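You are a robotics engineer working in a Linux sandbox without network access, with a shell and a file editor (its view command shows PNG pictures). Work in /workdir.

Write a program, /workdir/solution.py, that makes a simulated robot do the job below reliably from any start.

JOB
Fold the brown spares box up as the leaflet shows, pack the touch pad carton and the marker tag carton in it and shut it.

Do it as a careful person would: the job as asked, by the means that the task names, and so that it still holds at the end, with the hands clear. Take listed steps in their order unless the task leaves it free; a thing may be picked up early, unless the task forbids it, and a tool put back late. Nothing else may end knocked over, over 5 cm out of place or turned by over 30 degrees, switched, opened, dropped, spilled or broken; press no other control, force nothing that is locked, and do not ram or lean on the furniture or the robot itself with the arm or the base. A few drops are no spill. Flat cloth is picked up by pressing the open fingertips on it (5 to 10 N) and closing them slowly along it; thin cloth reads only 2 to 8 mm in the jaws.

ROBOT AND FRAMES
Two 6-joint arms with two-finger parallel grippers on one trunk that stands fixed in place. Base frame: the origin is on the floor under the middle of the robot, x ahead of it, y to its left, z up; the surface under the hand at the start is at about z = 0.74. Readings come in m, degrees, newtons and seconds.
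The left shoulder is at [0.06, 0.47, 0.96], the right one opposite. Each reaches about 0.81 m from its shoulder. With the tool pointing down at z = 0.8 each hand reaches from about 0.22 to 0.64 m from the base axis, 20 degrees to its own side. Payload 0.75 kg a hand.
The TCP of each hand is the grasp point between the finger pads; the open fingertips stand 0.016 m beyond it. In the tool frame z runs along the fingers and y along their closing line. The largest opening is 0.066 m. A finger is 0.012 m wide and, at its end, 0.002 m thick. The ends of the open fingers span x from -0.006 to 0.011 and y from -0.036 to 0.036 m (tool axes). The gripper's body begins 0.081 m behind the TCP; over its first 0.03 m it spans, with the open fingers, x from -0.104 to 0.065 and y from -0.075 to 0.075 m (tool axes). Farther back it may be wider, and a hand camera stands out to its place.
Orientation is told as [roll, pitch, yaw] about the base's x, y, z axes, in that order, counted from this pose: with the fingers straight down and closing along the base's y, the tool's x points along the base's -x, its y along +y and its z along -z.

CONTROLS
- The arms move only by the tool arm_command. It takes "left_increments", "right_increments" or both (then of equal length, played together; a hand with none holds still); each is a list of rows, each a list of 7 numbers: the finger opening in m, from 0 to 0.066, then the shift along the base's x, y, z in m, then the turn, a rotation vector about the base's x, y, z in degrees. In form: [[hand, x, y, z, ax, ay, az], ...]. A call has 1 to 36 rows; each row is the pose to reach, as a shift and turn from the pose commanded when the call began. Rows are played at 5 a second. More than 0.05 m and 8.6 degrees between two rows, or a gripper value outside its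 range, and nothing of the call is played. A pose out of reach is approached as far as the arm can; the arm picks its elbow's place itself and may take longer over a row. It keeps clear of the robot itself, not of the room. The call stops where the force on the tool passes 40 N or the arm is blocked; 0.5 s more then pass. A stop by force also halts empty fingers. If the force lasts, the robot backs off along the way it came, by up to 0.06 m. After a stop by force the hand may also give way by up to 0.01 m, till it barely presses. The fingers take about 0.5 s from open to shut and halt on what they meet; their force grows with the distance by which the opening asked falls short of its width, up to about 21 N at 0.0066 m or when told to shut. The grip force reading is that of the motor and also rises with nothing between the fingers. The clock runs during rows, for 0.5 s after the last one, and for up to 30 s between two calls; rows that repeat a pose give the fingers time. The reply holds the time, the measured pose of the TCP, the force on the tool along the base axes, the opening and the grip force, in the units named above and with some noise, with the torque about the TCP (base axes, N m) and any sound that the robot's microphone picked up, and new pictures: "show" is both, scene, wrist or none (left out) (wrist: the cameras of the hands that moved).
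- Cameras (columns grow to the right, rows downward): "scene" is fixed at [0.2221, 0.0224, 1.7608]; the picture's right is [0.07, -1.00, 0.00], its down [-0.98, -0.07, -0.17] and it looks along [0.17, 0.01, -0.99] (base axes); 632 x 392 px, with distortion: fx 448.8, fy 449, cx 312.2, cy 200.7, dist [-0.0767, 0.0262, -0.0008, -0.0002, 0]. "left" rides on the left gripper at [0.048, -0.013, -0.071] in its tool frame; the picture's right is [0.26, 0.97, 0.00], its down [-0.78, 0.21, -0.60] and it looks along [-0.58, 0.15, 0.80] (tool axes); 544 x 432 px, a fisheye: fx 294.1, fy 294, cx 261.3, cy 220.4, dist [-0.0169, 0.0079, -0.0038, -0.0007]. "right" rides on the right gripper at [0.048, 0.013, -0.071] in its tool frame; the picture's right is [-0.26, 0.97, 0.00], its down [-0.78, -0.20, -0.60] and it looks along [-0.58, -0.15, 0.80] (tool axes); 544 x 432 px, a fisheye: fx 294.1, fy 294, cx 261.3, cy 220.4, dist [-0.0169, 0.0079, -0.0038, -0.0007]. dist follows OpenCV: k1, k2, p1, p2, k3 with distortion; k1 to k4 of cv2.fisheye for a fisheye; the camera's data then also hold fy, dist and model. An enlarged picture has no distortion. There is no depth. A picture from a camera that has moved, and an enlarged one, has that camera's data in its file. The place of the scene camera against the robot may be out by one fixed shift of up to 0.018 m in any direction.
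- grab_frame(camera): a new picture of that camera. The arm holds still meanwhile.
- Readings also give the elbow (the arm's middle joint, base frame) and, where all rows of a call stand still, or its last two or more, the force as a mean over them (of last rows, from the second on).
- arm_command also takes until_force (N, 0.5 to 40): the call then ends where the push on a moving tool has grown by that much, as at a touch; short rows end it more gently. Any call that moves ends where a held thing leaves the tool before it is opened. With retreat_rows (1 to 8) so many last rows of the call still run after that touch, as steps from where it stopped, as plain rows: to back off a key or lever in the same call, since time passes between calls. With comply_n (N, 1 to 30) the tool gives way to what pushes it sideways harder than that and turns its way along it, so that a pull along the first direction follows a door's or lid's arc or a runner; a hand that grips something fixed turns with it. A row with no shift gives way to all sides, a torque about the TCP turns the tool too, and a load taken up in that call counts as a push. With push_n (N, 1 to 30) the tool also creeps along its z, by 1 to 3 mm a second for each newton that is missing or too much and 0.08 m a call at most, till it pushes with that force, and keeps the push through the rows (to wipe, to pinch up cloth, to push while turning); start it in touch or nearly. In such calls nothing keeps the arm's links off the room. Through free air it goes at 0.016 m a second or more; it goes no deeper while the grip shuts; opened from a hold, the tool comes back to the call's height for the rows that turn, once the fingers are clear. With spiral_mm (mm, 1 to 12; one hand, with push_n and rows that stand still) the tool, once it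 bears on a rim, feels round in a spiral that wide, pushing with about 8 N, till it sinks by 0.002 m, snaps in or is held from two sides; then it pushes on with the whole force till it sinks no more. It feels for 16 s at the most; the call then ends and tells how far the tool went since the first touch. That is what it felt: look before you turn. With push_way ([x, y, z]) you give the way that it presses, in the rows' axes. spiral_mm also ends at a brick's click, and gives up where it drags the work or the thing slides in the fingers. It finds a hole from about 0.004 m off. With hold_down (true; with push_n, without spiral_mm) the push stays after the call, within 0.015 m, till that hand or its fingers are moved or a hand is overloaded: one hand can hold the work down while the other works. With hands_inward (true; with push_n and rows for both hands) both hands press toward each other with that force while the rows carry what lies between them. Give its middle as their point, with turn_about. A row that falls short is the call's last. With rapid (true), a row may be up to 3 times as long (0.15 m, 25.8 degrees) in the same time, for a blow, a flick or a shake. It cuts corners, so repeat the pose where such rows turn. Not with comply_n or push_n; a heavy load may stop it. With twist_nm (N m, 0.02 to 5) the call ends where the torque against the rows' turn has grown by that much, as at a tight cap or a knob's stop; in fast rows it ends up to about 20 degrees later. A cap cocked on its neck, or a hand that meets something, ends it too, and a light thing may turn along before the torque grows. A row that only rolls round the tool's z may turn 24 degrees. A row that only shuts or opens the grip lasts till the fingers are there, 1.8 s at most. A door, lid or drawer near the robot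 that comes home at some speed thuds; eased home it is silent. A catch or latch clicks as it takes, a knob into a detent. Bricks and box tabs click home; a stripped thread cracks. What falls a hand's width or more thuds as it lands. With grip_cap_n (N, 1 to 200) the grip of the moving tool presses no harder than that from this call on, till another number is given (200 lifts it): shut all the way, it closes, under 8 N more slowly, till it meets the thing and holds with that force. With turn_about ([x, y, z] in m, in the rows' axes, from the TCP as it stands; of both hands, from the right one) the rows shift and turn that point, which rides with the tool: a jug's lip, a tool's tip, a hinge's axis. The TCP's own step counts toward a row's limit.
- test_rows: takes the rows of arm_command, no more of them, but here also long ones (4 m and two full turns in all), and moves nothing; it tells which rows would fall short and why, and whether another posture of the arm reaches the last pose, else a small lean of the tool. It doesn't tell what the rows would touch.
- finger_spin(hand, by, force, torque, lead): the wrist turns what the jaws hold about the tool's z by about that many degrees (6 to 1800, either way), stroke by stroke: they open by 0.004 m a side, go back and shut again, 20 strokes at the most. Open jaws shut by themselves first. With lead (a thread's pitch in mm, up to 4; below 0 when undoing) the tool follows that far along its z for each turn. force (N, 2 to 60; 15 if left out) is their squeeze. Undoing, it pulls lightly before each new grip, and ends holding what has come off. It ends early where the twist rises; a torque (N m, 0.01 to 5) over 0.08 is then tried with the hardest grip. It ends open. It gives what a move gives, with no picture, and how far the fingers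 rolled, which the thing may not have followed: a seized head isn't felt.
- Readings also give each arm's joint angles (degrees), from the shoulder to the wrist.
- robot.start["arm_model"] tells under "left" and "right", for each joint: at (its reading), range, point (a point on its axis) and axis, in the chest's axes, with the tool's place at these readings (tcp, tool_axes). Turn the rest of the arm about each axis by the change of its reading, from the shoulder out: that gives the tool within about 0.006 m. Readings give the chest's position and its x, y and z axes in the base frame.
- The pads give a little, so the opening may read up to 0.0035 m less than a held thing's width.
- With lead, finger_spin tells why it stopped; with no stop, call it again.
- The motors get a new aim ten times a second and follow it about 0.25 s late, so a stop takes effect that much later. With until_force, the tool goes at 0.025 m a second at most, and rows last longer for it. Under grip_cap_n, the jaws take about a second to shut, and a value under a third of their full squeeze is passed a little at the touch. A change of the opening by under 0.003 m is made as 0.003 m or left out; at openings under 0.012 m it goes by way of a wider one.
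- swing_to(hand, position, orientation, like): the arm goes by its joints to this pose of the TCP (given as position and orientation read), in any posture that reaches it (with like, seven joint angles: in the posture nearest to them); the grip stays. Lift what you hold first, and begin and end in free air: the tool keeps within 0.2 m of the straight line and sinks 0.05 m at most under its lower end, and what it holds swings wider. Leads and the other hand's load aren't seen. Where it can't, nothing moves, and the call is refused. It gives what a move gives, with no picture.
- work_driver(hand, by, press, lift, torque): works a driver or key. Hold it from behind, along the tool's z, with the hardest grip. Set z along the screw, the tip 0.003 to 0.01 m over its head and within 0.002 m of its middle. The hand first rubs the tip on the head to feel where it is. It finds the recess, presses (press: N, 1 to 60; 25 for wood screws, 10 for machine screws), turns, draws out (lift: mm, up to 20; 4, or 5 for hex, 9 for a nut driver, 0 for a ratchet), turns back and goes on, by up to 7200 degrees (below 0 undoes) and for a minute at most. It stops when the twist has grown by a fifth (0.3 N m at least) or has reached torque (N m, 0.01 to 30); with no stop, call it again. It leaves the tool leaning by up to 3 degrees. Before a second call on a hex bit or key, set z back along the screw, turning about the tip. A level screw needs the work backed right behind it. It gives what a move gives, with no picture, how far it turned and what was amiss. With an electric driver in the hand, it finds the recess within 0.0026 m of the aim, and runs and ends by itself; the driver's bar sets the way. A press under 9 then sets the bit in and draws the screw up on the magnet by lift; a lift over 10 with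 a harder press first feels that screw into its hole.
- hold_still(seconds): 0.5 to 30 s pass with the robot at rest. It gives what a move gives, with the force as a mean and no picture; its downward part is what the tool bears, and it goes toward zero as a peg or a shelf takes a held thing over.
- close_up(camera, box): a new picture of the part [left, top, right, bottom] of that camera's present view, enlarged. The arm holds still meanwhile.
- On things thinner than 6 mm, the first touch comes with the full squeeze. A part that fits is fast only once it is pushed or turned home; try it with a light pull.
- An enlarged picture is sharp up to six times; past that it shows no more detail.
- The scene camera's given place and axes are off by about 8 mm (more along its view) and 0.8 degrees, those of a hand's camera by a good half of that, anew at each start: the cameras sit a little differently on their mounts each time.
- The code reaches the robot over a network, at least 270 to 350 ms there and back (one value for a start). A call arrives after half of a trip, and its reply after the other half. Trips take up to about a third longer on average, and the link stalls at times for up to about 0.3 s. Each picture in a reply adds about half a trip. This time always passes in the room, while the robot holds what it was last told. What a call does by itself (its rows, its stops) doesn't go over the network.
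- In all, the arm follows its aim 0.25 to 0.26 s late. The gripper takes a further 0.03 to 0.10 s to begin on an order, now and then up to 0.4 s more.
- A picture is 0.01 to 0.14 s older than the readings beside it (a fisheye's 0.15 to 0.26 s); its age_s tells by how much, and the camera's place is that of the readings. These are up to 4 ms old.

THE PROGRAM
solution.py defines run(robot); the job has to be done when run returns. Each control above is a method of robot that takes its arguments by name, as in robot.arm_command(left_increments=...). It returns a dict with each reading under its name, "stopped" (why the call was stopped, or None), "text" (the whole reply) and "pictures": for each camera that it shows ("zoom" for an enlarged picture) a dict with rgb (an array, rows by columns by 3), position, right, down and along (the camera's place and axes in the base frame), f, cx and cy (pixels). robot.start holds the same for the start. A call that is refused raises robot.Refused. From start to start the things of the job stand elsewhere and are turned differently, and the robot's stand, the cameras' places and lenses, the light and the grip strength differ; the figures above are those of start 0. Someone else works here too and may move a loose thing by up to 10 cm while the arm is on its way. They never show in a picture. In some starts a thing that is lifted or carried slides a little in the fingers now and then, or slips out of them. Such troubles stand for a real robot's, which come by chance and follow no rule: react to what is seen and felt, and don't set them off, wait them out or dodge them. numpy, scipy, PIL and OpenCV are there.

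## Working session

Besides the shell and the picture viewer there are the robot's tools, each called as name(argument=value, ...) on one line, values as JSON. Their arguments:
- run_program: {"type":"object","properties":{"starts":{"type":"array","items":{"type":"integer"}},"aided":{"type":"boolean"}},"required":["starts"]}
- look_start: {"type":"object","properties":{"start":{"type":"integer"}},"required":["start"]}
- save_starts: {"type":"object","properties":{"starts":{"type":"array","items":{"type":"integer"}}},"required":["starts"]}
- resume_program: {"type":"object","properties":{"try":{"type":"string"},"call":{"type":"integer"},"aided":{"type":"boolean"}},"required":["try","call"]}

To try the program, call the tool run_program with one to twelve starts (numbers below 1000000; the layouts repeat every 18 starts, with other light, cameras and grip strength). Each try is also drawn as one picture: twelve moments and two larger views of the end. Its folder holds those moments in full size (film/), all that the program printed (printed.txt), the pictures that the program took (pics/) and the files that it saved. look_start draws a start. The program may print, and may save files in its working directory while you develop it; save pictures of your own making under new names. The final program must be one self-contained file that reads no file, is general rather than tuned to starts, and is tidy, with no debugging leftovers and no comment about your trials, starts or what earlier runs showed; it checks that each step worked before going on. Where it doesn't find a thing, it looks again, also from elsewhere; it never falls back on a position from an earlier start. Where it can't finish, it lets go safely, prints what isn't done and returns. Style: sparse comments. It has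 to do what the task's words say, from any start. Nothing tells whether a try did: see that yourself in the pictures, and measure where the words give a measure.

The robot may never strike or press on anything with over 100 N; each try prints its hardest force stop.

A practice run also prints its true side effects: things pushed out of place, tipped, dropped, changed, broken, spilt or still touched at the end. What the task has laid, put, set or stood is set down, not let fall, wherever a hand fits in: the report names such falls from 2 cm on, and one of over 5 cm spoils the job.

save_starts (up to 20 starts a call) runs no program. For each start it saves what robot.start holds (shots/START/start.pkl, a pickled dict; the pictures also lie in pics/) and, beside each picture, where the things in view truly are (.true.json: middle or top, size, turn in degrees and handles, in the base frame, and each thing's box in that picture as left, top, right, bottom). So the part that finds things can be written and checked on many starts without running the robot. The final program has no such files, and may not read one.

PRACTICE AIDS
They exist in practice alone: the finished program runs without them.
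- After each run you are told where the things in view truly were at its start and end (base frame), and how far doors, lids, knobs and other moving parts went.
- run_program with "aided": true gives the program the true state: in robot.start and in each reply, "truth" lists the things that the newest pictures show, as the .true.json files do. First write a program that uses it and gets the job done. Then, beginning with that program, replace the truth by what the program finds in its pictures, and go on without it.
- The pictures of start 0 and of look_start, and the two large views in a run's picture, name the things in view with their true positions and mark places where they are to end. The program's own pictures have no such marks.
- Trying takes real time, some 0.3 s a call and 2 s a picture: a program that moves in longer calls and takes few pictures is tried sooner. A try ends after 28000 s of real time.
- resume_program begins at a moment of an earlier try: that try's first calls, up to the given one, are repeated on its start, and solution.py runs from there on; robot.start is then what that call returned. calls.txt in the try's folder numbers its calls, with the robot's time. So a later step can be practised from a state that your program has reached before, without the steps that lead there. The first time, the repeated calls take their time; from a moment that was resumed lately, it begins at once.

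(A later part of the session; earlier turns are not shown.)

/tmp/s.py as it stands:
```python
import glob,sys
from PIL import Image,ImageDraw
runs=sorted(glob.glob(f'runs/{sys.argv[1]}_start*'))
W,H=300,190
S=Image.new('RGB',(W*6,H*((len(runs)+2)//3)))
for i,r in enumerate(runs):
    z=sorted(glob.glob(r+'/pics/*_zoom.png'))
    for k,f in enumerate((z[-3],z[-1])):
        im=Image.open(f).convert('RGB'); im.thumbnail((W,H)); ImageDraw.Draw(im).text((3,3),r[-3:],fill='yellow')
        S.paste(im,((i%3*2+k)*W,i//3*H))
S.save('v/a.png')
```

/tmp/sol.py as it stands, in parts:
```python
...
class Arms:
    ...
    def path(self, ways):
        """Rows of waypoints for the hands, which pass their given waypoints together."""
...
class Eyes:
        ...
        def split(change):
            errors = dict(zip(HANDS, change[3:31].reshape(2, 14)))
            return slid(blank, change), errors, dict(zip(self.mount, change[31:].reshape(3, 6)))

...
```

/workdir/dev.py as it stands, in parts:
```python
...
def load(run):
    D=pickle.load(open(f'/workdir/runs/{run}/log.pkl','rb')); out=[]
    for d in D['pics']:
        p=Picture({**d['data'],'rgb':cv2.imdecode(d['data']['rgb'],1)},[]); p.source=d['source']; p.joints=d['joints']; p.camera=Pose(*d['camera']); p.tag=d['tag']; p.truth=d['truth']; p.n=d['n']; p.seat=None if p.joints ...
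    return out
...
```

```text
truly, at the end (base frame, m): brown spares box middle [0.394, 0.036, 0.741], turned 0.0 degrees; brown spares box inside top [0.394, 0.037, 0.743], turned 0.0 degrees; brown spares box wall top middle [0.394, -0.053, 0.79], turned to 82.0 degrees (shut 90.0, open 0.0); brown spares box front wall middle [0.394, -0.056, 0.766], turned to 89.4 degrees (shut 90.0, open 0.0); brown spares box lid flap middle [0.394, -0.045, 0.77], turned to 87.3 degrees (shut 90.0, open 0.0); brown spares box inner wall middle [0.394, -0.049, 0.767], turned to 97.0 degrees (shut 90.0, open 0.0); brown spares box lid middle [0.394, 0.043, 0.79], turned to 92.3 degrees (shut 90.0, open 0.0); brown spares box left lid wing middle [0.312, 0.039, 0.771], turned to 90.7 degrees (shut 90.0, open 0.0); brown spares box left side middle [0.307, 0.035, 0.766], turned to 89.2 degrees (shut 90.0, open 0.0); brown spares box right lid wing middle [0.475, 0.04, 0.771], turned to 91.9 degrees (shut 90.0, open 0.0); brown spares box right side middle [0.481, 0.036, 0.766], turned to 89.2 degrees (shut 90.0, open 0.0); tennis ball middle [0.555, -0.433, 0.777], turned -86.0 degrees; brown spares box back wall middle [0.394, 0.128, 0.766], turned to 87.5 degrees (shut 90.0, open 0.0); small black dish middle [0.555, -0.433, 0.75], turned -86.0 degrees
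truly, parts that move: brown spares box left side turns from 90 (shut) to 0 (open) degrees: 0 at the start, 0 to 152.2 on the way, 89.2 at the end; brown spares box left front ear turns from 90 (shut) to 0 (open) degrees: -0 at the start, -49.7 to 152.9 on the way, 89.6 at the end; brown spares box front wall turns from 90 (shut) to 0 (open) degrees: -0 at the start, -0 to 90.6 on the way, 89.4 at the end; brown spares box wall top turns from 90 (shut) to 0 (open) degrees: -0 at the start, -0 to 97.8 on the way, 82 at the end; brown spares box left back ear turns from 90 (shut) to 0 (open) degrees: 0 at the start, -49.6 to 160.2 on the way, 91 at the end; brown spares box inner wall turns from 90 (shut) to 0 (open) degrees: 0 at the start, 0 to 108.3 on the way, 97 at the end; brown spares box back wall turns from 90 (shut) to 0 (open) degrees: -0 at the start, -2.3 to 90.6 on the way, 87.5 at the end; brown spares box right side turns from 90 (shut) to 0 (open) degrees: 0 at the start, 0 to 147 on the way, 89.2 at the end
The box is folded, packed and shut.

start 240: the program ran to its end; ended at 859 s after 207 calls; force stops 0; side effects: none; picture: runs/085_start240/film.png
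truly, at the start (base frame, m): brown spares box middle [0.402, 0.001, 0.741], turned -6.0 degrees; touch pad carton middle [0.426, -0.28, 0.749], turned 4.0 degrees; brown spares box inside top [0.402, 0.002, 0.743], turned -6.0 degrees; marker tag carton middle [0.544, -0.3, 0.749], turned 107.0 degrees; tennis ball middle [0.47, -0.424, 0.777], turned -85.0 degrees; brown spares box left side middle [0.292, 0.012, 0.741], turned to 0.0 degrees (shut 90.0, open 0.0); brown spares box back wall middle [0.414, 0.116, 0.741], turned to -0.0 degrees (shut 90.0, open 0.0); brown spares box left back ear middle [0.304, 0.127, 0.741], turned to 0.0 degrees (shut 90.0, open 0.0); small black dish middle [0.47, -0.424, 0.75], turned -85.0 degrees; brown spares box front wall middle [0.39, -0.115, 0.741], turned to -0.0 degrees (shut 90.0, open 0.0); brown spares box left front ear middle [0.28, -0.105, 0.741], turned to -0.0 degrees (shut 90.0, open 0.0); brown spares box right side middle [0.512, -0.011, 0.741], turned to 0.0 degrees (shut 90.0, open 0.0); brown spares box wall top middle [0.387, -0.142, 0.741], turned to -0.0 degrees (shut 90.0, open 0.0); brown spares box right back ear middle [0.524, 0.104, 0.741], turned to 0.0 degrees (shut 90.0, open 0.0); brown spares box inner wall middle [0.384, -0.169, 0.741], turned to 0.0 degrees (shut 90.0, open 0.0); brown spares box lid middle [0.425, 0.226, 0.741], turned to 0.0 degrees (shut 90.0, open 0.0)
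truly, at the end (base frame, m): brown spares box wall top middle [0.398, -0.056, 0.79], turned to 82.7 degrees (shut 90.0, open 0.0); brown spares box front wall middle [0.398, -0.059, 0.766], turned to 89.4 degrees (shut 90.0, open 0.0); brown spares box lid flap middle [0.398, -0.048, 0.771], turned to 87.2 degrees (shut 90.0, open 0.0); brown spares box inner wall middle [0.398, -0.052, 0.767], turned to 96.4 degrees (shut 90.0, open 0.0); tennis ball middle [0.47, -0.424, 0.777], turned -85.0 degrees; brown spares box lid middle [0.396, 0.04, 0.79], turned to 92.4 degrees (shut 90.0, open 0.0); brown spares box left lid wing middle [0.314, 0.034, 0.771], turned to 92.4 degrees (shut 90.0, open 0.0); brown spares box left side middle [0.309, 0.03, 0.766], turned to 90.0 degrees (shut 90.0, open 0.0); small black dish middle [0.47, -0.424, 0.75], turned -85.0 degrees; brown spares box right side middle [0.483, 0.035, 0.766], turned to 89.2 degrees (shut 90.0, open 0.0); brown spares box back wall middle [0.393, 0.125, 0.766], turned to 87.4 degrees (shut 90.0, open 0.0)
truly, parts that move: brown spares box left side turns from 90 (shut) to 0 (open) degrees: 0 at the start, 0 to 147.2 on the way, 90 at the end; brown spares box back wall turns from 90 (shut) to 0 (open) degrees: -0 at the start, -2.4 to 90.6 on the way, 87.4 at the end; brown spares box left back ear turns from 90 (shut) to 0 (open) degrees: 0 at the start, -29.6 to 159.3 on the way, 89.4 at the end; brown spares box front wall turns from 90 (shut) to 0 (open) degrees: -0 at the start, -0 to 90.6 on the way, 89.4 at the end; brown spares box left front ear turns from 90 (shut) to 0 (open) degrees: -0 at the start, -29.7 to 155.5 on the way, 89.6 at the end; brown spares box right side turns from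 90 (shut) to 0 (open) degrees: 0 at the start, 0 to 149.8 on the way, 89.2 at the end; brown spares box wall top turns from 90 (shut) to 0 (open) degrees: -0 at the start, -0 to 97.6 on the way, 82.7 at the end; brown spares box right back ear turns from 90 (shut) to 0 (open) degrees: 0 at the start, -40.1 to 157.4 on the way, 89.5 at the end
The box is folded, packed and shut.

start 241: the program ran to its end; ended at 826 s after 198 calls; force stops 0; side effects: none; picture: runs/085_start241/film.png
truly, at the start (base frame, m): brown spares box middle [0.479, 0.037, 0.741], turned -5.0 degrees; touch pad carton middle [0.389, -0.313, 0.749], turned -165.0 degrees; brown spares box inside top [0.48, 0.039, 0.743], turned -5.0 degrees; marker tag carton middle [0.63, -0.271, 0.749], turned 64.0 degrees; brown spares box left side middle [0.369, 0.048, 0.741], turned to 0.0 degrees (shut 90.0, open 0.0); brown spares box left front ear middle [0.358, -0.069, 0.741], turned to -0.0 degrees (shut 90.0, open 0.0); brown spares box left back ear middle [0.381, 0.163, 0.741], turned to 0.0 degrees (shut 90.0, open 0.0); tennis ball middle [0.569, -0.391, 0.777], turned -105.0 degrees; brown spares box inner wall middle [0.463, -0.132, 0.741], turned to 0.0 degrees (shut 90.0, open 0.0); brown spares box wall top middle [0.466, -0.105, 0.741], turned to -0.0 degrees (shut 90.0, open 0.0); small black dish middle [0.569, -0.391, 0.75], turned -105.0 degrees; brown spares box front wall middle [0.468, -0.078, 0.741], turned to -0.0 degrees (shut 90.0, open 0.0); brown spares box back wall middle [0.491, 0.153, 0.741], turned to -0.0 degrees (shut 90.0, open 0.0); brown spares box left lid wing middle [0.401, 0.276, 0.741], turned to 0.0 degrees (shut 90.0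, open 0.0); brown spares box right front ear middle [0.578, -0.09, 0.741], turned to -0.0 degrees (shut 90.0, open 0.0); brown spares box lid middle [0.501, 0.263, 0.741], turned to 0.0 degrees (shut 90.0, open 0.0)
truly, at the end (base frame, m): brown spares box middle [0.403, 0.04, 0.741], turned -1.0 degrees; brown spares box wall top middle [0.401, -0.048, 0.79], turned to 81.3 degrees (shut 90.0, open 0.0); brown spares box front wall middle [0.401, -0.052, 0.766], turned to 89.5 degrees (shut 90.0, open 0.0); brown spares box lid flap middle [0.402, -0.04, 0.771], turned to 87.4 degrees (shut 90.0, open 0.0); brown spares box inner wall middle [0.401, -0.045, 0.767], turned to 97.8 degrees (shut 90.0, open 0.0); brown spares box lid middle [0.403, 0.047, 0.79], turned to 92.1 degrees (shut 90.0, open 0.0); brown spares box left lid wing middle [0.321, 0.045, 0.771], turned to 90.7 degrees (shut 90.0, open 0.0); brown spares box left side middle [0.316, 0.042, 0.766], turned to 89.7 degrees (shut 90.0, open 0.0); tennis ball middle [0.569, -0.391, 0.777], turned -105.0 degrees; brown spares box right lid wing middle [0.484, 0.042, 0.771], turned to 91.7 degrees (shut 90.0, open 0.0); brown spares box right side middle [0.49, 0.039, 0.766], turned to 89.1 degrees (shut 90.0, open 0.0); small black dish middle [0.569, -0.391, 0.75], turned -105.0 degrees; brown spares box back wall middle [0.404, 0.133, 0.766], turned to 87.6 degrees (shut 90.0, open 0.0)
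truly, parts that move: brown spares box left side turns from 90 (shut) to 0 (open) degrees: 0 at the start, 0 to 151.2 on the way, 89.7 at the end; brown spares box left front ear turns from 90 (shut) to 0 (open) degrees: -0 at the start, -45.7 to 153.7 on the way, 89.6 at the end; brown spares box left back ear turns from 90 (shut) to 0 (open) degrees: 0 at the start, -45.6 to 158.2 on the way, 91.5 at the end; brown spares box inner wall turns from 90 (shut) to 0 (open) degrees: 0 at the start, 0 to 111 on the way, 97.8 at the end; brown spares box wall top turns from 90 (shut) to 0 (open) degrees: -0 at the start, -0 to 97.7 on the way, 81.3 at the end; brown spares box front wall turns from 90 (shut) to 0 (open) degrees: -0 at the start, -0 to 90.5 on the way, 89.5 at the end; brown spares box back wall turns from 90 (shut) to 0 (open) degrees: -0 at the start, -2.3 to 90.6 on the way, 87.6 at the end; brown spares box left lid wing turns from 90 (shut) to 0 (open) degrees: 0 at the start, 0 to 152.1 on the way, 90.7 at the end
The box is folded, packed and shut.

start 242: the program ran to its end; ended at 752 s after 181 calls; force stops 0; side effects: none; picture: runs/085_start242/film.png
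truly, at the start (base frame, m): brown spares box middle [0.314, 0.04, 0.741], turned 1.0 degrees; touch pad carton middle [0.368, -0.255, 0.749], turned -76.0 degrees; brown spares box inside top [0.314, 0.041, 0.743], turned 1.0 degrees; marker tag carton middle [0.571, -0.255, 0.749], turned 141.0 degrees; tennis ball middle [0.37, -0.425, 0.777], turned -100.0 degrees; small black dish middle [0.37, -0.425, 0.75], turned -100.0 degrees; brown spares box right side middle [0.424, 0.041, 0.741], turned to 0.0 degrees (shut 90.0, open 0.0); brown spares box back wall middle [0.312, 0.155, 0.741], turned to -0.0 degrees (shut 90.0, open 0.0); brown spares box right back ear middle [0.422, 0.156, 0.741], turned to 0.0 degrees (shut 90.0, open 0.0); brown spares box left side middle [0.203, 0.038, 0.741], turned to 0.0 degrees (shut 90.0, open 0.0); brown spares box front wall middle [0.315, -0.076, 0.741], turned to -0.0 degrees (shut 90.0, open 0.0); brown spares box right front ear middle [0.426, -0.076, 0.741], turned to -0.0 degrees (shut 90.0, open 0.0); brown spares box left back ear middle [0.202, 0.153, 0.741], turned to 0.0 degrees (shut 90.0, open 0.0); brown spares box inner wall middle [0.316, -0.131, 0.741], turned to 0.0 degrees (shut 90.0, open 0.0); brown spares box wall top middle [0.315, -0.104, 0.741], turned to -0.0 degrees (shut 90.0, open 0.0); brown spares box left front ear middle [0.205, -0.079, 0.741], turned to -0.0 degrees (shut 90.0, open 0.0)
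truly, at the end (base frame, m): brown spares box middle [0.399, 0.032, 0.741], turned 1.0 degrees; brown spares box inside top [0.399, 0.034, 0.743], turned 1.0 degrees; brown spares box wall top middle [0.401, -0.056, 0.79], turned to 83.1 degrees (shut 90.0, open 0.0); brown spares box front wall middle [0.401, -0.06, 0.766], turned to 89.5 degrees (shut 90.0, open 0.0); brown spares box lid flap middle [0.401, -0.048, 0.77], turned to 86.1 degrees (shut 90.0, open 0.0); brown spares box inner wall middle [0.401, -0.053, 0.767], turned to 97.0 degrees (shut 90.0, open 0.0); tennis ball middle [0.37, -0.425, 0.777], turned -100.0 degrees; small black dish middle [0.37, -0.425, 0.75], turned -100.0 degrees; brown spares box lid middle [0.399, 0.039, 0.79], turned to 92.5 degrees (shut 90.0, open 0.0); brown spares box left lid wing middle [0.318, 0.035, 0.771], turned to 91.3 degrees (shut 90.0, open 0.0); brown spares box left side middle [0.313, 0.031, 0.766], turned to 89.3 degrees (shut 90.0, open 0.0); brown spares box right lid wing middle [0.481, 0.037, 0.771], turned to 90.8 degrees (shut 90.0, open 0.0); brown spares box right side middle [0.486, 0.033, 0.766], turned to 89.2 degrees (shut 90.0, open 0.0); brown spares box back wall middle [0.398, 0.125, 0.766], turned to 87.4 degrees (shut 90.0, open 0.0)
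truly, parts that move: brown spares box right side turns from 90 (shut) to 0 (open) degrees: 0 at the start, 0 to 147.6 on the way, 89.2 at the end; brown spares box back wall turns from 90 (shut) to 0 (open) degrees: -0 at the start, -2.3 to 90.6 on the way, 87.4 at the end; brown spares box right back ear turns from 90 (shut) to 0 (open) degrees: 0 at the start, -31.3 to 159.6 on the way, 89.6 at the end; brown spares box left side turns from 90 (shut) to 0 (open) degrees: 0 at the start, 0 to 151.7 on the way, 89.3 at the end; brown spares box front wall turns from 90 (shut) to 0 (open) degrees: -0 at the start, -0 to 90.6 on the way, 89.5 at the end; brown spares box right front ear turns from 90 (shut) to 0 (open) degrees: -0 at the start, -31.3 to 158.1 on the way, 89.6 at the end; brown spares box left back ear turns from 90 (shut) to 0 (open) degrees: 0 at the start, -47.8 to 157.6 on the way, 89.4 at the end; brown spares box inner wall turns from 90 (shut) to 0 (open) degrees: 0 at the start, 0 to 112.7 on the way, 97 at the end
The box is folded, packed and shut.

start 243: the program ran to its end; ended at 758 s after 183 calls; force stops 0; side effects: none; picture: runs/085_start243/film.png
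truly, at the start (base frame, m): brown spares box middle [0.418, -0.003, 0.741], turned 13.0 degrees; touch pad carton middle [0.392, -0.257, 0.749], turned -103.0 degrees; brown spares box inside top [0.418, -0.002, 0.743], turned 13.0 degrees; marker tag carton middle [0.532, -0.261, 0.749], turned 109.0 degrees; brown spares box back wall middle [0.392, 0.109, 0.741], turned to -0.0 degrees (shut 90.0, open 0.0); brown spares box left back ear middle [0.285, 0.084, 0.741], turned to 0.0 degrees (shut 90.0, open 0.0); brown spares box left side middle [0.31, -0.028, 0.741], turned to 0.0 degrees (shut 90.0, open 0.0); tennis ball middle [0.459, -0.449, 0.777], turned -122.0 degrees; brown spares box lid middle [0.368, 0.217, 0.741], turned to 0.0 degrees (shut 90.0, open 0.0); brown spares box left lid wing middle [0.269, 0.198, 0.741], turned to 0.0 degrees (shut 90.0, open 0.0); brown spares box right back ear middle [0.5, 0.133, 0.741], turned to 0.0 degrees (shut 90.0, open 0.0); brown spares box right side middle [0.526, 0.021, 0.741], turned to 0.0 degrees (shut 90.0, open 0.0); small black dish middle [0.459, -0.449, 0.75], turned -122.0 degrees; brown spares box front wall middle [0.444, -0.116, 0.741], turned to -0.0 degrees (shut 90.0, open 0.0); brown spares box right lid wing middle [0.465, 0.243, 0.741], turned to 0.0 degrees (shut 90.0, open 0.0); brown spares box left front ear middle [0.336, -0.142, 0.741], turned to -0.0 degrees (shut 90.0, open 0.0)
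truly, at the end (base frame, m): brown spares box middle [0.407, 0.031, 0.741], turned 0.0 degrees; brown spares box wall top middle [0.408, -0.057, 0.79], turned to 82.4 degrees (shut 90.0, open 0.0); brown spares box front wall middle [0.408, -0.061, 0.766], turned to 89.5 degrees (shut 90.0, open 0.0); brown spares box lid flap middle [0.407, -0.049, 0.77], turned to 87.1 degrees (shut 90.0, open 0.0); brown spares box inner wall middle [0.407, -0.054, 0.767], turned to 96.7 degrees (shut 90.0, open 0.0); tennis ball middle [0.459, -0.449, 0.777], turned -122.0 degrees; brown spares box lid middle [0.407, 0.038, 0.79], turned to 92.5 degrees (shut 90.0, open 0.0); brown spares box left lid wing middle [0.326, 0.035, 0.771], turned to 91.4 degrees (shut 90.0, open 0.0); brown spares box left side middle [0.32, 0.031, 0.766], turned to 89.3 degrees (shut 90.0, open 0.0); small black dish middle [0.459, -0.449, 0.75], turned -122.0 degrees; brown spares box right lid wing middle [0.489, 0.035, 0.771], turned to 91.3 degrees (shut 90.0, open 0.0); brown spares box right side middle [0.494, 0.031, 0.766], turned to 89.2 degrees (shut 90.0, open 0.0); brown spares box back wall middle [0.407, 0.124, 0.766], turned to 87.4 degrees (shut 90.0, open 0.0)
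truly, parts that move: brown spares box back wall turns from 90 (shut) to 0 (open) degrees: -0 at the start, -2.2 to 90.8 on the way, 87.4 at the end; brown spares box left back ear turns from 90 (shut) to 0 (open) degrees: 0 at the start, -55.2 to 162.6 on the way, 89.4 at the end; brown spares box left side turns from 90 (shut) to 0 (open) degrees: 0 at the start, 0 to 153.8 on the way, 89.3 at the end; brown spares box lid turns from 90 (shut) to 0 (open) degrees: 0 at the start, -2.4 to 92.5 on the way, 92.5 at the end; brown spares box left lid wing turns from 90 (shut) to 0 (open) degrees: 0 at the start, 0 to 153.5 on the way, 91.4 at the end; brown spares box right back ear turns from 90 (shut) to 0 (open) degrees: 0 at the start, -26.7 to 155.8 on the way, 89.5 at the end; brown spares box right side turns from 90 (shut) to 0 (open) degrees: 0 at the start, 0 to 145.9 on the way, 89.2 at the end; brown spares box front wall turns from 90 (shut) to 0 (open) degrees: -0 at the start, -0 to 90.5 on the way, 89.5 at the end
The box is folded, packed and shut.

start 244: the program ran to its end; ended at 760 s after 184 calls; force stops 0; side effects: none; picture: runs/085_start244/film.png
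truly, at the start (base frame, m): brown spares box middle [0.469, 0.052, 0.741], turned -16.0 degrees; touch pad carton middle [0.338, -0.239, 0.749], turned 84.0 degrees; brown spares box inside top [0.47, 0.054, 0.743], turned -16.0 degrees; marker tag carton middle [0.617, -0.281, 0.749], turned -177.0 degrees; brown spares box left side middle [0.362, 0.082, 0.741], turned to 0.0 degrees (shut 90.0, open 0.0); tennis ball middle [0.333, -0.345, 0.777], turned -83.0 degrees; brown spares box left back ear middle [0.393, 0.193, 0.741], turned to 0.0 degrees (shut 90.0, open 0.0); small black dish middle [0.333, -0.345, 0.75], turned -83.0 degrees; brown spares box left front ear middle [0.331, -0.031, 0.741], turned to -0.0 degrees (shut 90.0, open 0.0); brown spares box inner wall middle [0.424, -0.112, 0.741], turned to 0.0 degrees (shut 90.0, open 0.0); brown spares box back wall middle [0.5, 0.164, 0.741], turned to -0.0 degrees (shut 90.0, open 0.0); brown spares box wall top middle [0.431, -0.086, 0.741], turned to -0.0 degrees (shut 90.0, open 0.0); brown spares box front wall middle [0.438, -0.059, 0.741], turned to -0.0 degrees (shut 90.0, open 0.0); brown spares box left lid wing middle [0.433, 0.3, 0.741], turned to 0.0 degrees (shut 90.0, open 0.0); brown spares box right front ear middle [0.544, -0.09, 0.741], turned to -0.0 degrees (shut 90.0, open 0.0); brown spares box lid middle [0.53, 0.27, 0.741], turned to 0.0 degrees (shut 90.0, open 0.0)
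truly, at the end (base frame, m): brown spares box middle [0.4, 0.036, 0.741], turned 0.0 degrees; tennis ball middle [0.333, -0.345, 0.777], turned -83.0 degrees; brown spares box wall top middle [0.401, -0.052, 0.79], turned to 83.7 degrees (shut 90.0, open 0.0); small black dish middle [0.333, -0.345, 0.75], turned -83.0 degrees; brown spares box front wall middle [0.401, -0.055, 0.766], turned to 89.4 degrees (shut 90.0, open 0.0); brown spares box lid flap middle [0.401, -0.044, 0.77], turned to 87.1 degrees (shut 90.0, open 0.0); brown spares box inner wall middle [0.401, -0.048, 0.767], turned to 95.4 degrees (shut 90.0, open 0.0); brown spares box lid middle [0.4, 0.044, 0.79], turned to 92.5 degrees (shut 90.0, open 0.0); brown spares box left lid wing middle [0.319, 0.04, 0.771], turned to 90.8 degrees (shut 90.0, open 0.0); brown spares box left side middle [0.314, 0.036, 0.766], turned to 89.3 degrees (shut 90.0, open 0.0); brown spares box right lid wing middle [0.482, 0.04, 0.771], turned to 90.9 degrees (shut 90.0, open 0.0); brown spares box right side middle [0.487, 0.037, 0.766], turned to 89.2 degrees (shut 90.0, open 0.0); brown spares box back wall middle [0.4, 0.129, 0.766], turned to 87.4 degrees (shut 90.0, open 0.0)
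truly, parts that move: brown spares box left side turns from 90 (shut) to 0 (open) degrees: 0 at the start, 0 to 144.7 on the way, 89.3 at the end; brown spares box left back ear turns from 90 (shut) to 0 (open) degrees: 0 at the start, -23.8 to 154.2 on the way, 89.4 at the end; brown spares box left front ear turns from 90 (shut) to 0 (open) degrees: -0 at the start, -23.8 to 152.2 on the way, 89.6 at the end; brown spares box inner wall turns from 90 (shut) to 0 (open) degrees: 0 at the start, 0 to 109.6 on the way, 95.4 at the end; brown spares box back wall turns from 90 (shut) to 0 (open) degrees: -0 at the start, -2.4 to 90.6 on the way, 87.4 at the end; brown spares box wall top turns from 90 (shut) to 0 (open) degrees: -0 at the start, -0 to 97.6 on the way, 83.7 at the end; brown spares box front wall turns from 90 (shut) to 0 (open) degrees: -0 at the start, -0 to 90.6 on the way, 89.4 at the end; brown spares box left lid wing turns from 90 (shut) to 0 (open) degrees: 0 at the start, 0 to 152.7 on the way, 90.8 at the end
The box is folded, packed and shut.

start 248: the program ran to its end; ended at 802 s after 190 calls; force stops 0; side effects: none; picture: runs/085_start248/film.png
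truly, at the start (base frame, m): brown spares box middle [0.397, 0.082, 0.741], turned 64.0 degrees; touch pad carton middle [0.555, -0.218, 0.749], turned 45.0 degrees; brown spares box inside top [0.396, 0.083, 0.743], turned 64.0 degrees; marker tag carton middle [0.589, -0.059, 0.749], turned -31.0 degrees; brown spares box back wall middle [0.294, 0.134, 0.741], turned to -0.0 degrees (shut 90.0, open 0.0); brown spares box left front ear middle [0.453, -0.069, 0.741], turned to -0.0 degrees (shut 90.0, open 0.0); brown spares box left side middle [0.348, -0.017, 0.741], turned to 0.0 degrees (shut 90.0, open 0.0); brown spares box right back ear middle [0.343, 0.232, 0.741], turned to 0.0 degrees (shut 90.0, open 0.0); brown spares box left back ear middle [0.245, 0.034, 0.741], turned to 0.0 degrees (shut 90.0, open 0.0); brown spares box right side middle [0.447, 0.181, 0.741], turned to 0.0 degrees (shut 90.0, open 0.0); brown spares box lid middle [0.195, 0.183, 0.741], turned to 0.0 degrees (shut 90.0, open 0.0); brown spares box front wall middle [0.501, 0.03, 0.741], turned to -0.0 degrees (shut 90.0, open 0.0); brown spares box right lid wing middle [0.237, 0.274, 0.741], turned to 0.0 degrees (shut 90.0, open 0.0); brown spares box left lid wing middle [0.147, 0.094, 0.741], turned to 0.0 degrees (shut 90.0, open 0.0); brown spares box wall top middle [0.525, 0.018, 0.741], turned to -0.0 degrees (shut 90.0, open 0.0); brown spares box inner wall middle [0.55, 0.006, 0.741], turned to 0.0 degrees (shut 90.0, open 0.0)
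truly, at the end (base frame, m): brown spares box middle [0.398, 0.037, 0.741], turned 0.0 degrees; brown spares box inside top [0.398, 0.038, 0.743], turned 0.0 degrees; brown spares box wall top middle [0.397, -0.052, 0.79], turned to 85.3 degrees (shut 90.0, open 0.0); brown spares box front wall middle [0.397, -0.055, 0.766], turned to 89.5 degrees (shut 90.0, open 0.0); brown spares box lid flap middle [0.397, -0.044, 0.77], turned to 85.8 degrees (shut 90.0, open 0.0); brown spares box inner wall middle [0.397, -0.049, 0.766], turned to 95.1 degrees (shut 90.0, open 0.0); brown spares box lid middle [0.398, 0.044, 0.79], turned to 92.5 degrees (shut 90.0, open 0.0); brown spares box left lid wing middle [0.316, 0.041, 0.771], turned to 90.0 degrees (shut 90.0, open 0.0); brown spares box left side middle [0.311, 0.037, 0.766], turned to 89.7 degrees (shut 90.0, open 0.0); brown spares box right lid wing middle [0.48, 0.04, 0.771], turned to 90.2 degrees (shut 90.0, open 0.0); brown spares box right side middle [0.485, 0.036, 0.766], turned to 89.2 degrees (shut 90.0, open 0.0); box leaflet middle [0.636, 0.373, 0.873], turned -56.0 degrees; brown spares box back wall middle [0.398, 0.129, 0.766], turned to 87.4 degrees (shut 90.0, open 0.0)
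truly, parts that move: brown spares box back wall turns from 90 (shut) to 0 (open) degrees: -0 at the start, -2.3 to 91 on the way, 87.4 at the end; brown spares box left front ear turns from 90 (shut) to 0 (open) degrees: -0 at the start, -32.8 to 155.7 on the way, 89.6 at the end; brown spares box left side turns from 90 (shut) to 0 (open) degrees: 0 at the start, 0 to 147.9 on the way, 89.7 at the end; brown spares box right back ear turns from 90 (shut) to 0 (open) degrees: 0 at the start, -31.1 to 158.3 on the way, 89.5 at the end; brown spares box left back ear turns from 90 (shut) to 0 (open) degrees: 0 at the start, -32.7 to 163.8 on the way, 89.4 at the end; brown spares box right side turns from 90 (shut) to 0 (open) degrees: 0 at the start, 0 to 147.6 on the way, 89.2 at the end; brown spares box lid turns from 90 (shut) to 0 (open) degrees: 0 at the start, -7.8 to 92.5 on the way, 92.5 at the end; brown spares box front wall turns from 90 (shut) to 0 (open) degrees: -0 at the start, -0 to 90.6 on the way, 89.5 at the end
The box is folded, packed and shut.
```

```bash
cd /workdir; rm -f v/a.png; python /tmp/s.py 085; grep -il leaflet shots/*/pics/*.true.json | head -20; python - <<'E'
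import json,glob
for f in sorted(glob.glob('shots/*/pics/*.true.json')):
    st=int(f.split('/')[1])
    if st%18==14:
        for t in json.load(open(f))['things']:
            if 'leaflet' in t['name']: print(f,t)
E
```

```text
shots/3002/pics/000_left.true.json
shots/3002/pics/000_right.true.json
shots/3002/pics/000_scene.true.json
shots/3002/pics/000_left.true.json {'name': 'box leaflet', 'centre': [0.624, 0.387, 0.873], 'size': [0.42, 0.193, 0.265], 'yaw': -56.0, 'tilt': 0, 'foot_top_z': [0.74, 1.005], 'box': [191, 173, 505, 436]}
shots/3002/pics/000_right.true.json {'name': 'box leaflet', 'centre': [0.624, 0.387, 0.873], 'size': [0.42, 0.193, 0.265], 'yaw': -56.0, 'tilt': 0, 'foot_top_z': [0.74, 1.005]}
shots/3002/pics/000_scene.true.json {'name': 'box leaflet', 'centre': [0.624, 0.387, 0.873], 'size': [0.42, 0.193, 0.265], 'yaw': -56.0, 'tilt': 0, 'foot_top_z': [0.74, 1.005], 'box': [201, 3, 357, 147]}
```

View /workdir/v/a.png

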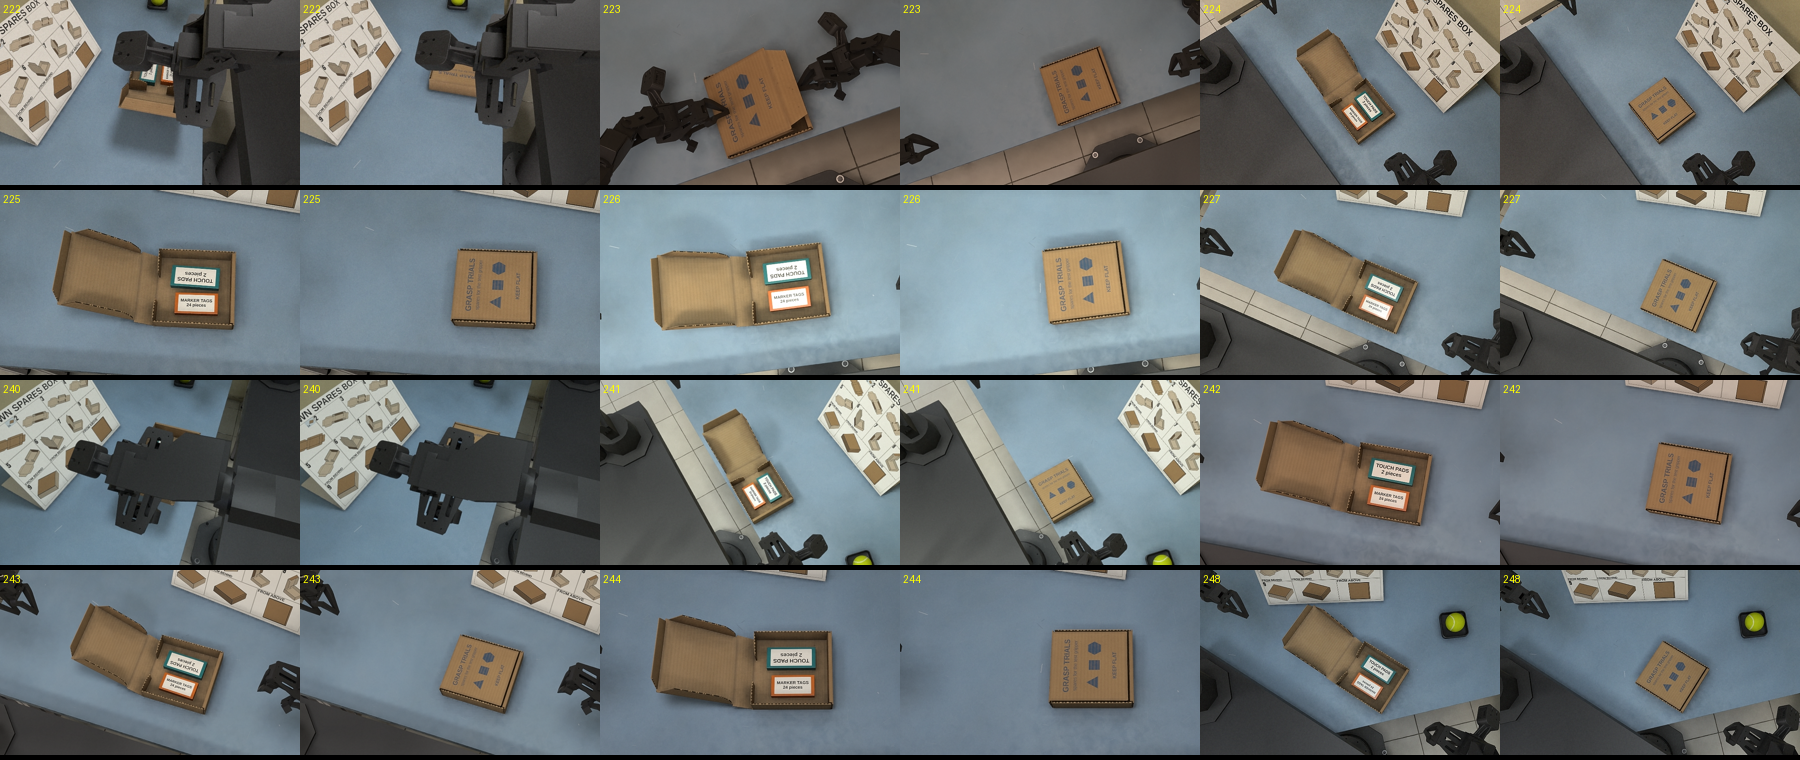

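View /workdir/runs/084_start212/film.png

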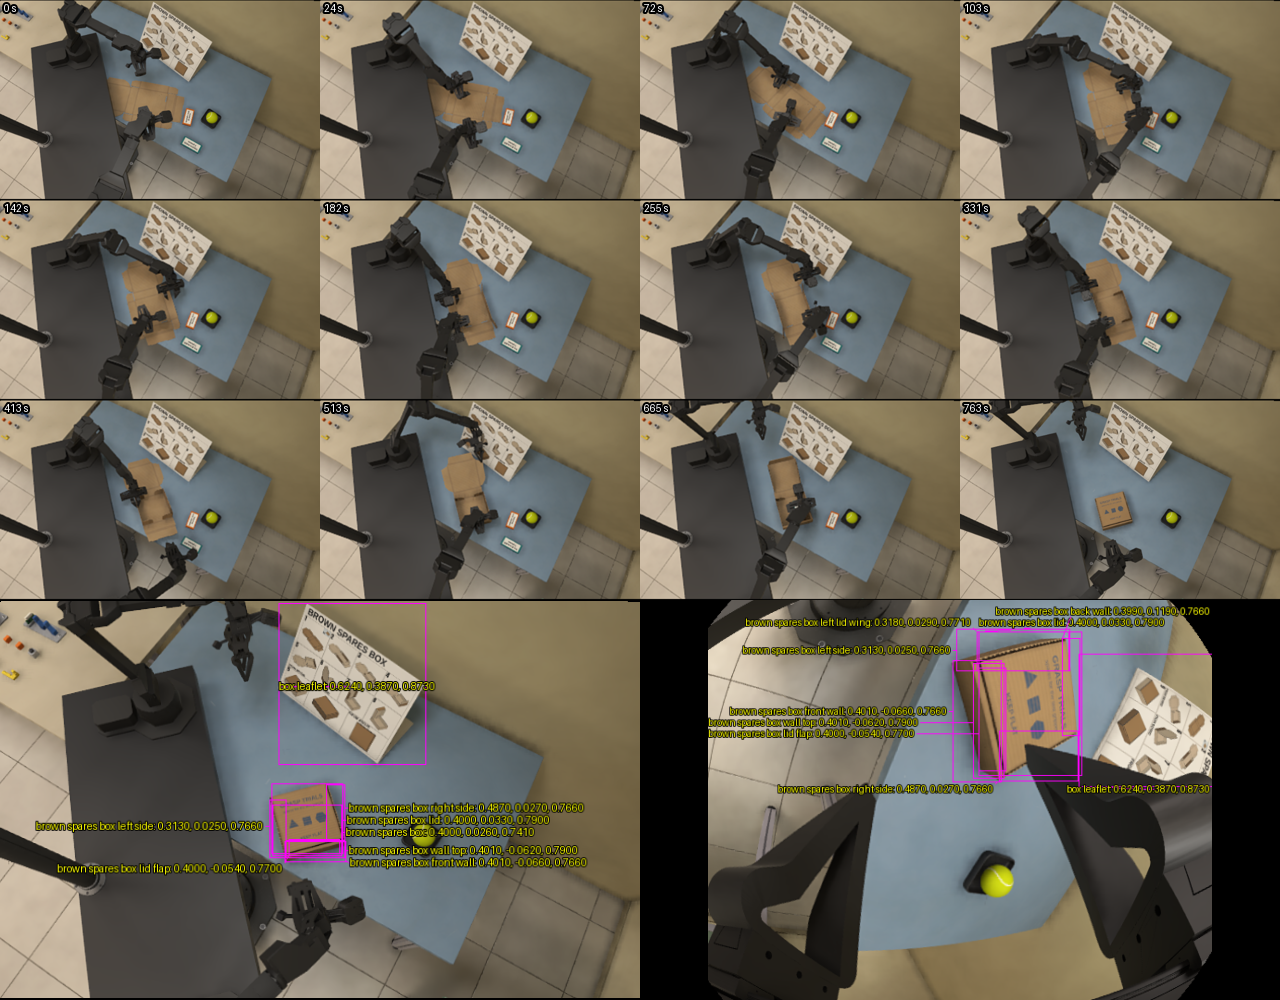

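```bash
cd /workdir; rm -f v/a.png; cat > /tmp/s3.py <<'E'
import glob,os
from PIL import Image,ImageDraw
sel=[]
for st in (222,223,240):
    fs=sorted(glob.glob(f'runs/085_start{st}/pics/*_right.png')); sel+=fs[-4:]
W,H=300,238
S=Image.new('RGB',(W*6,H*2))
for i,f in enumerate(sel):
    im=Image.open(f).convert('RGB'); im.thumbnail((W,H)); ImageDraw.Draw(im).text((3,3),f[14:17]+' '+os.path.basename(f),fill='yellow'); S.paste(im,(i%6*W,i//6*H))
S.save('v/a.png')
E
python /tmp/s3.py; ls runs/085_start248/film runs/085_start248/pics/*scene.png
```

```text
runs/085_start248/pics/000_scene.png
runs/085_start248/pics/005_scene.png
runs/085_start248/pics/192_scene.png
runs/085_start248/pics/204_scene.png
runs/085_start248/pics/211_scene.png

runs/085_start248/film:
00_0s.png
01_25s.png
02_73s.png
03_103s.png
04_137s.png
05_198s.png
06_259s.png
07_368s.png
08_458s.png
09_578s.png
10_754s.png
11_802s.png
```

View /workdir/v/a.png

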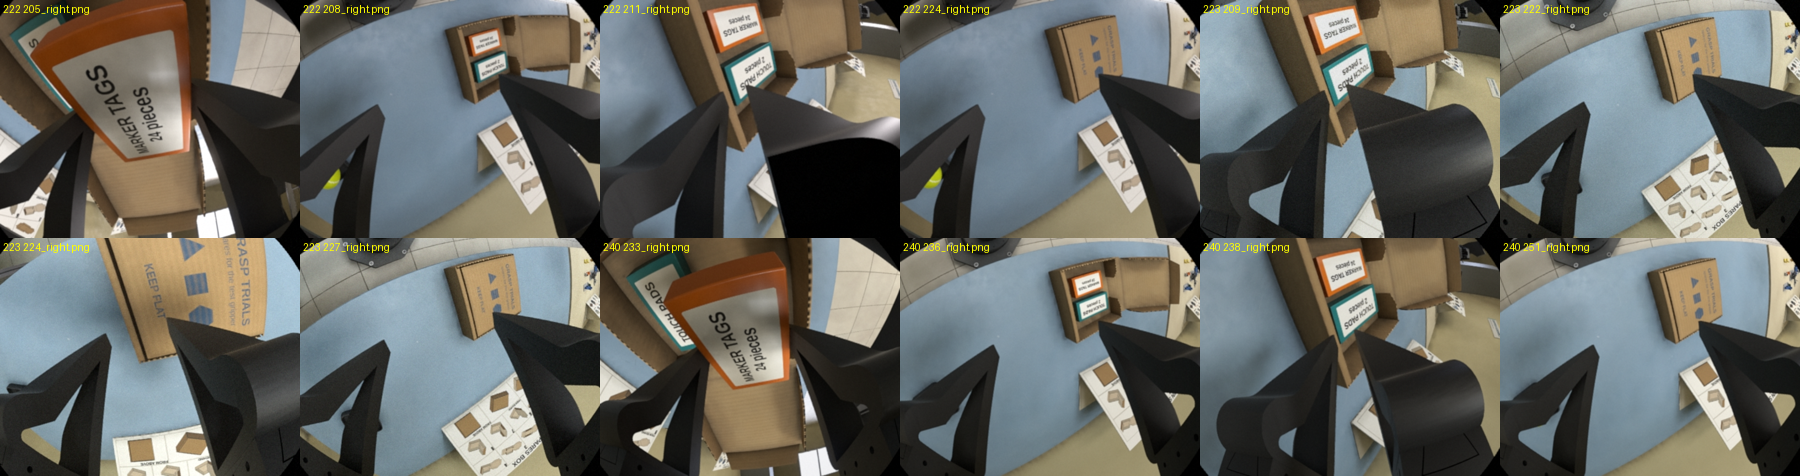

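View /workdir/runs/085_start248/film.png

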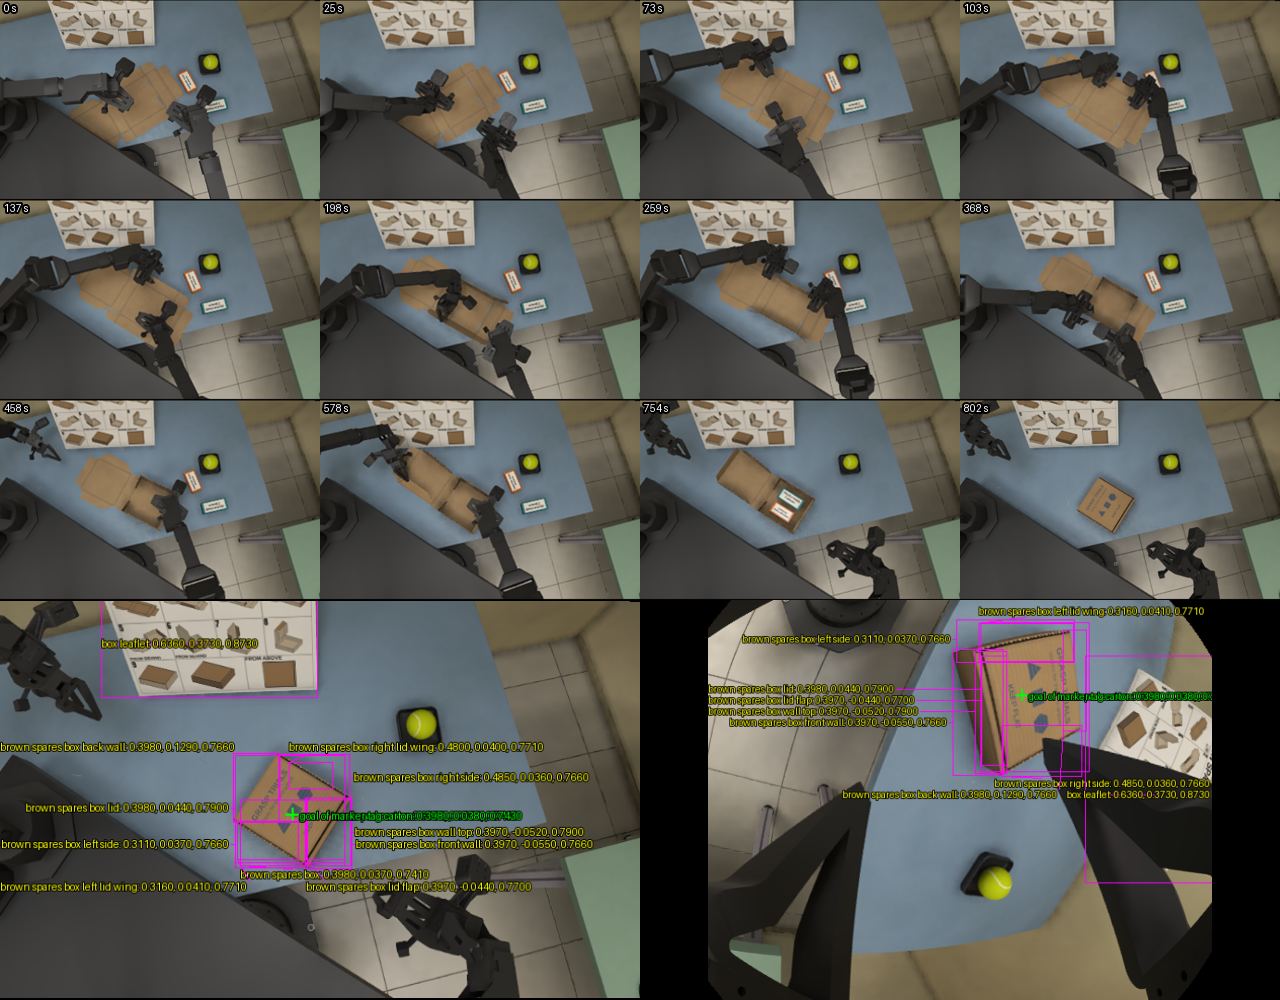

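```bash
cd /workdir; python - <<'E'
import cv2,numpy as np
a=cv2.imread('runs/085_start248/film/00_0s.png',0);b=cv2.imread('runs/085_start248/film/11_802s.png',0)
print(a.shape); h,w=a.shape
box=(slice(0,int(h*.22)),slice(int(w*.2),int(w*.5)))
print('leaflet shift px',cv2.phaseCorrelate(a[box].astype('f4'),b[box].astype('f4')))
E
cmp solution.py runs/085_start248/solution.py && cmp solution.py runs/084_start210/solution.py && cmp solution.py old/solution_083.py && echo same
grep -n -i -E "open\(|pickle|truth|RESUME|DRY|debug|import os|import sys|start [0-9]|trial|imwrite|\.save" solution.py; grep -n "print(" solution.py; grep -n "#" solution.py
```

```text
(400, 640)
leaflet shift px ((8.425913042604549, -1.4827081463163552), 0.9786824005621451)
same
1434:            self.reopen()
1505:    def reopen(self):
1574:        print(f'Looking again, since {trouble}.')
1600:        print('The box is folded, packed and shut.')
1602:        print(f'Stopping, since {trouble}. Not done: {", ".join(dict.fromkeys(step.name for step in todo))}.')
30:# Geometry
139:# Arms
146:HARDEST = 26  # newtons with which a hand bears on the work; less after a stop by force
344:                # A stop resets the command of both arms, so that they stay where they are.
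369:# Shapes
417:# Panel: the panel that it hangs on, a point of their crease, and the way it extends from there.
488:# Pictures
770:# Looking
772:# TCP, lean toward x and y, and yaw of the left hand's views of the flat blank; the right hand's are mirrored.
878:# The job
886:PROPPED = 0, 10, 20, 30, 40, 50  # how high a carton may lie that has fallen on the box
942:    # Knowing the state
1010:    # Steps
1225:            # Rocking the hand lifts the inner wall, whose tabs drag on the floor.
1530:# The order of work
1557:        # An ear that has been nudged outward would block the back wall.
```

```bash
cd /workdir; python - <<'E'
import cv2,numpy as np,glob
fs=sorted(glob.glob('runs/085_start248/film/*.png'))
a=cv2.imread(fs[0],0); h,w=a.shape
T=a[2:40,150:290]
for f in fs:
    b=cv2.imread(f,0); r=cv2.matchTemplate(b[:80,100:360],T,cv2.TM_CCOEFF_NORMED); _,s,_,p=cv2.minMaxLoc(r); print(f[-12:],round(s,2),p[0]-50,p[1]-2)
for f in sorted(glob.glob('runs/085_start248/pics/*scene.png')):
    b=cv2.imread(f,0); r=cv2.matchTemplate(b[:80,100:360],T,cv2.TM_CCOEFF_NORMED); _,s,_,p=cv2.minMaxLoc(r); print(f[-14:],round(s,2),p[0]-50,p[1]-2)
E
sed -n 1,40p runs/085_start248/calls.txt | tr '\n' ';'; ls runs/085_start248/pics/*.png | head -50 | xargs -n1 basename | tr '\n' ' '
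```

```text
lm/00_0s.png 1.0 0 0
m/01_25s.png 0.98 0 0
m/02_73s.png 0.98 0 0
/03_103s.png 0.98 0 0
/04_137s.png 0.98 0 0
/05_198s.png 0.98 0 0
/06_259s.png 0.98 0 0
/07_368s.png 0.98 0 0
/08_458s.png 0.98 0 0
/09_578s.png 0.98 0 0
/10_754s.png 0.98 0 0
/11_802s.png 0.95 9 -1
/000_scene.png 0.93 -3 -1
/005_scene.png 0.93 -3 -1
/192_scene.png 0.93 -3 -1
/204_scene.png 0.93 -3 -1
/211_scene.png 0.93 -3 -1
1 1.0 s swing_to;2 2.1 s swing_to;3 5.9 s arm_command;4 6.3 s grab_frame;5 7.3 s close_up;6 10.8 s arm_command;7 14.6 s arm_command;8 17.3 s arm_command;9 24.5 s arm_command;10 27.9 s arm_command;11 31.4 s arm_command;12 35.1 s arm_command;13 38.6 s arm_command;14 56.3 s arm_command;15 61.4 s arm_command;16 67.5 s arm_command;17 73.0 s arm_command;18 76.2 s arm_command;19 77.0 s close_up;20 81.2 s arm_command;21 87.0 s arm_command;22 90.1 s arm_command;23 90.8 s close_up;24 97.4 s arm_command;25 100.7 s arm_command;26 102.7 s arm_command;27 107.3 s arm_command;28 109.4 s arm_command;29 112.9 s arm_command;30 115.2 s arm_command;31 119.4 s arm_command;32 122.9 s arm_command;33 128.1 s arm_command;34 128.9 s close_up;35 137.4 s arm_command;36 140.7 s arm_command;37 144.2 s arm_command;38 147.2 s arm_command;39 148.5 s arm_command;40 150.0 s arm_command;000_left.png 000_right.png 000_scene.png 005_scene.png 006_zoom.png 007_left.png 007_right.png 008_left.png 008_right.png 010_left.png 010_right.png 011_left.png 011_right.png 013_left.png 013_right.png 014_left.png 014_right.png 016_left.png 016_right.png 017_left.png 017_right.png 021_left.png 021_right.png 027_left.png 027_right.png 028_zoom.png 029_left.png 029_right.png 033_left.png 033_right.png 034_zoom.png 035_left.png 035_right.png 049_left.png 049_right.png 050_zoom.png 051_left.png 051_right.png 063_left.png 063_right.png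 065_zoom.png 066_left.png 066_right.png 078_left.png 078_right.png 079_zoom.png 080_left.png 080_right.png 091_left.png 091_right.png 
```

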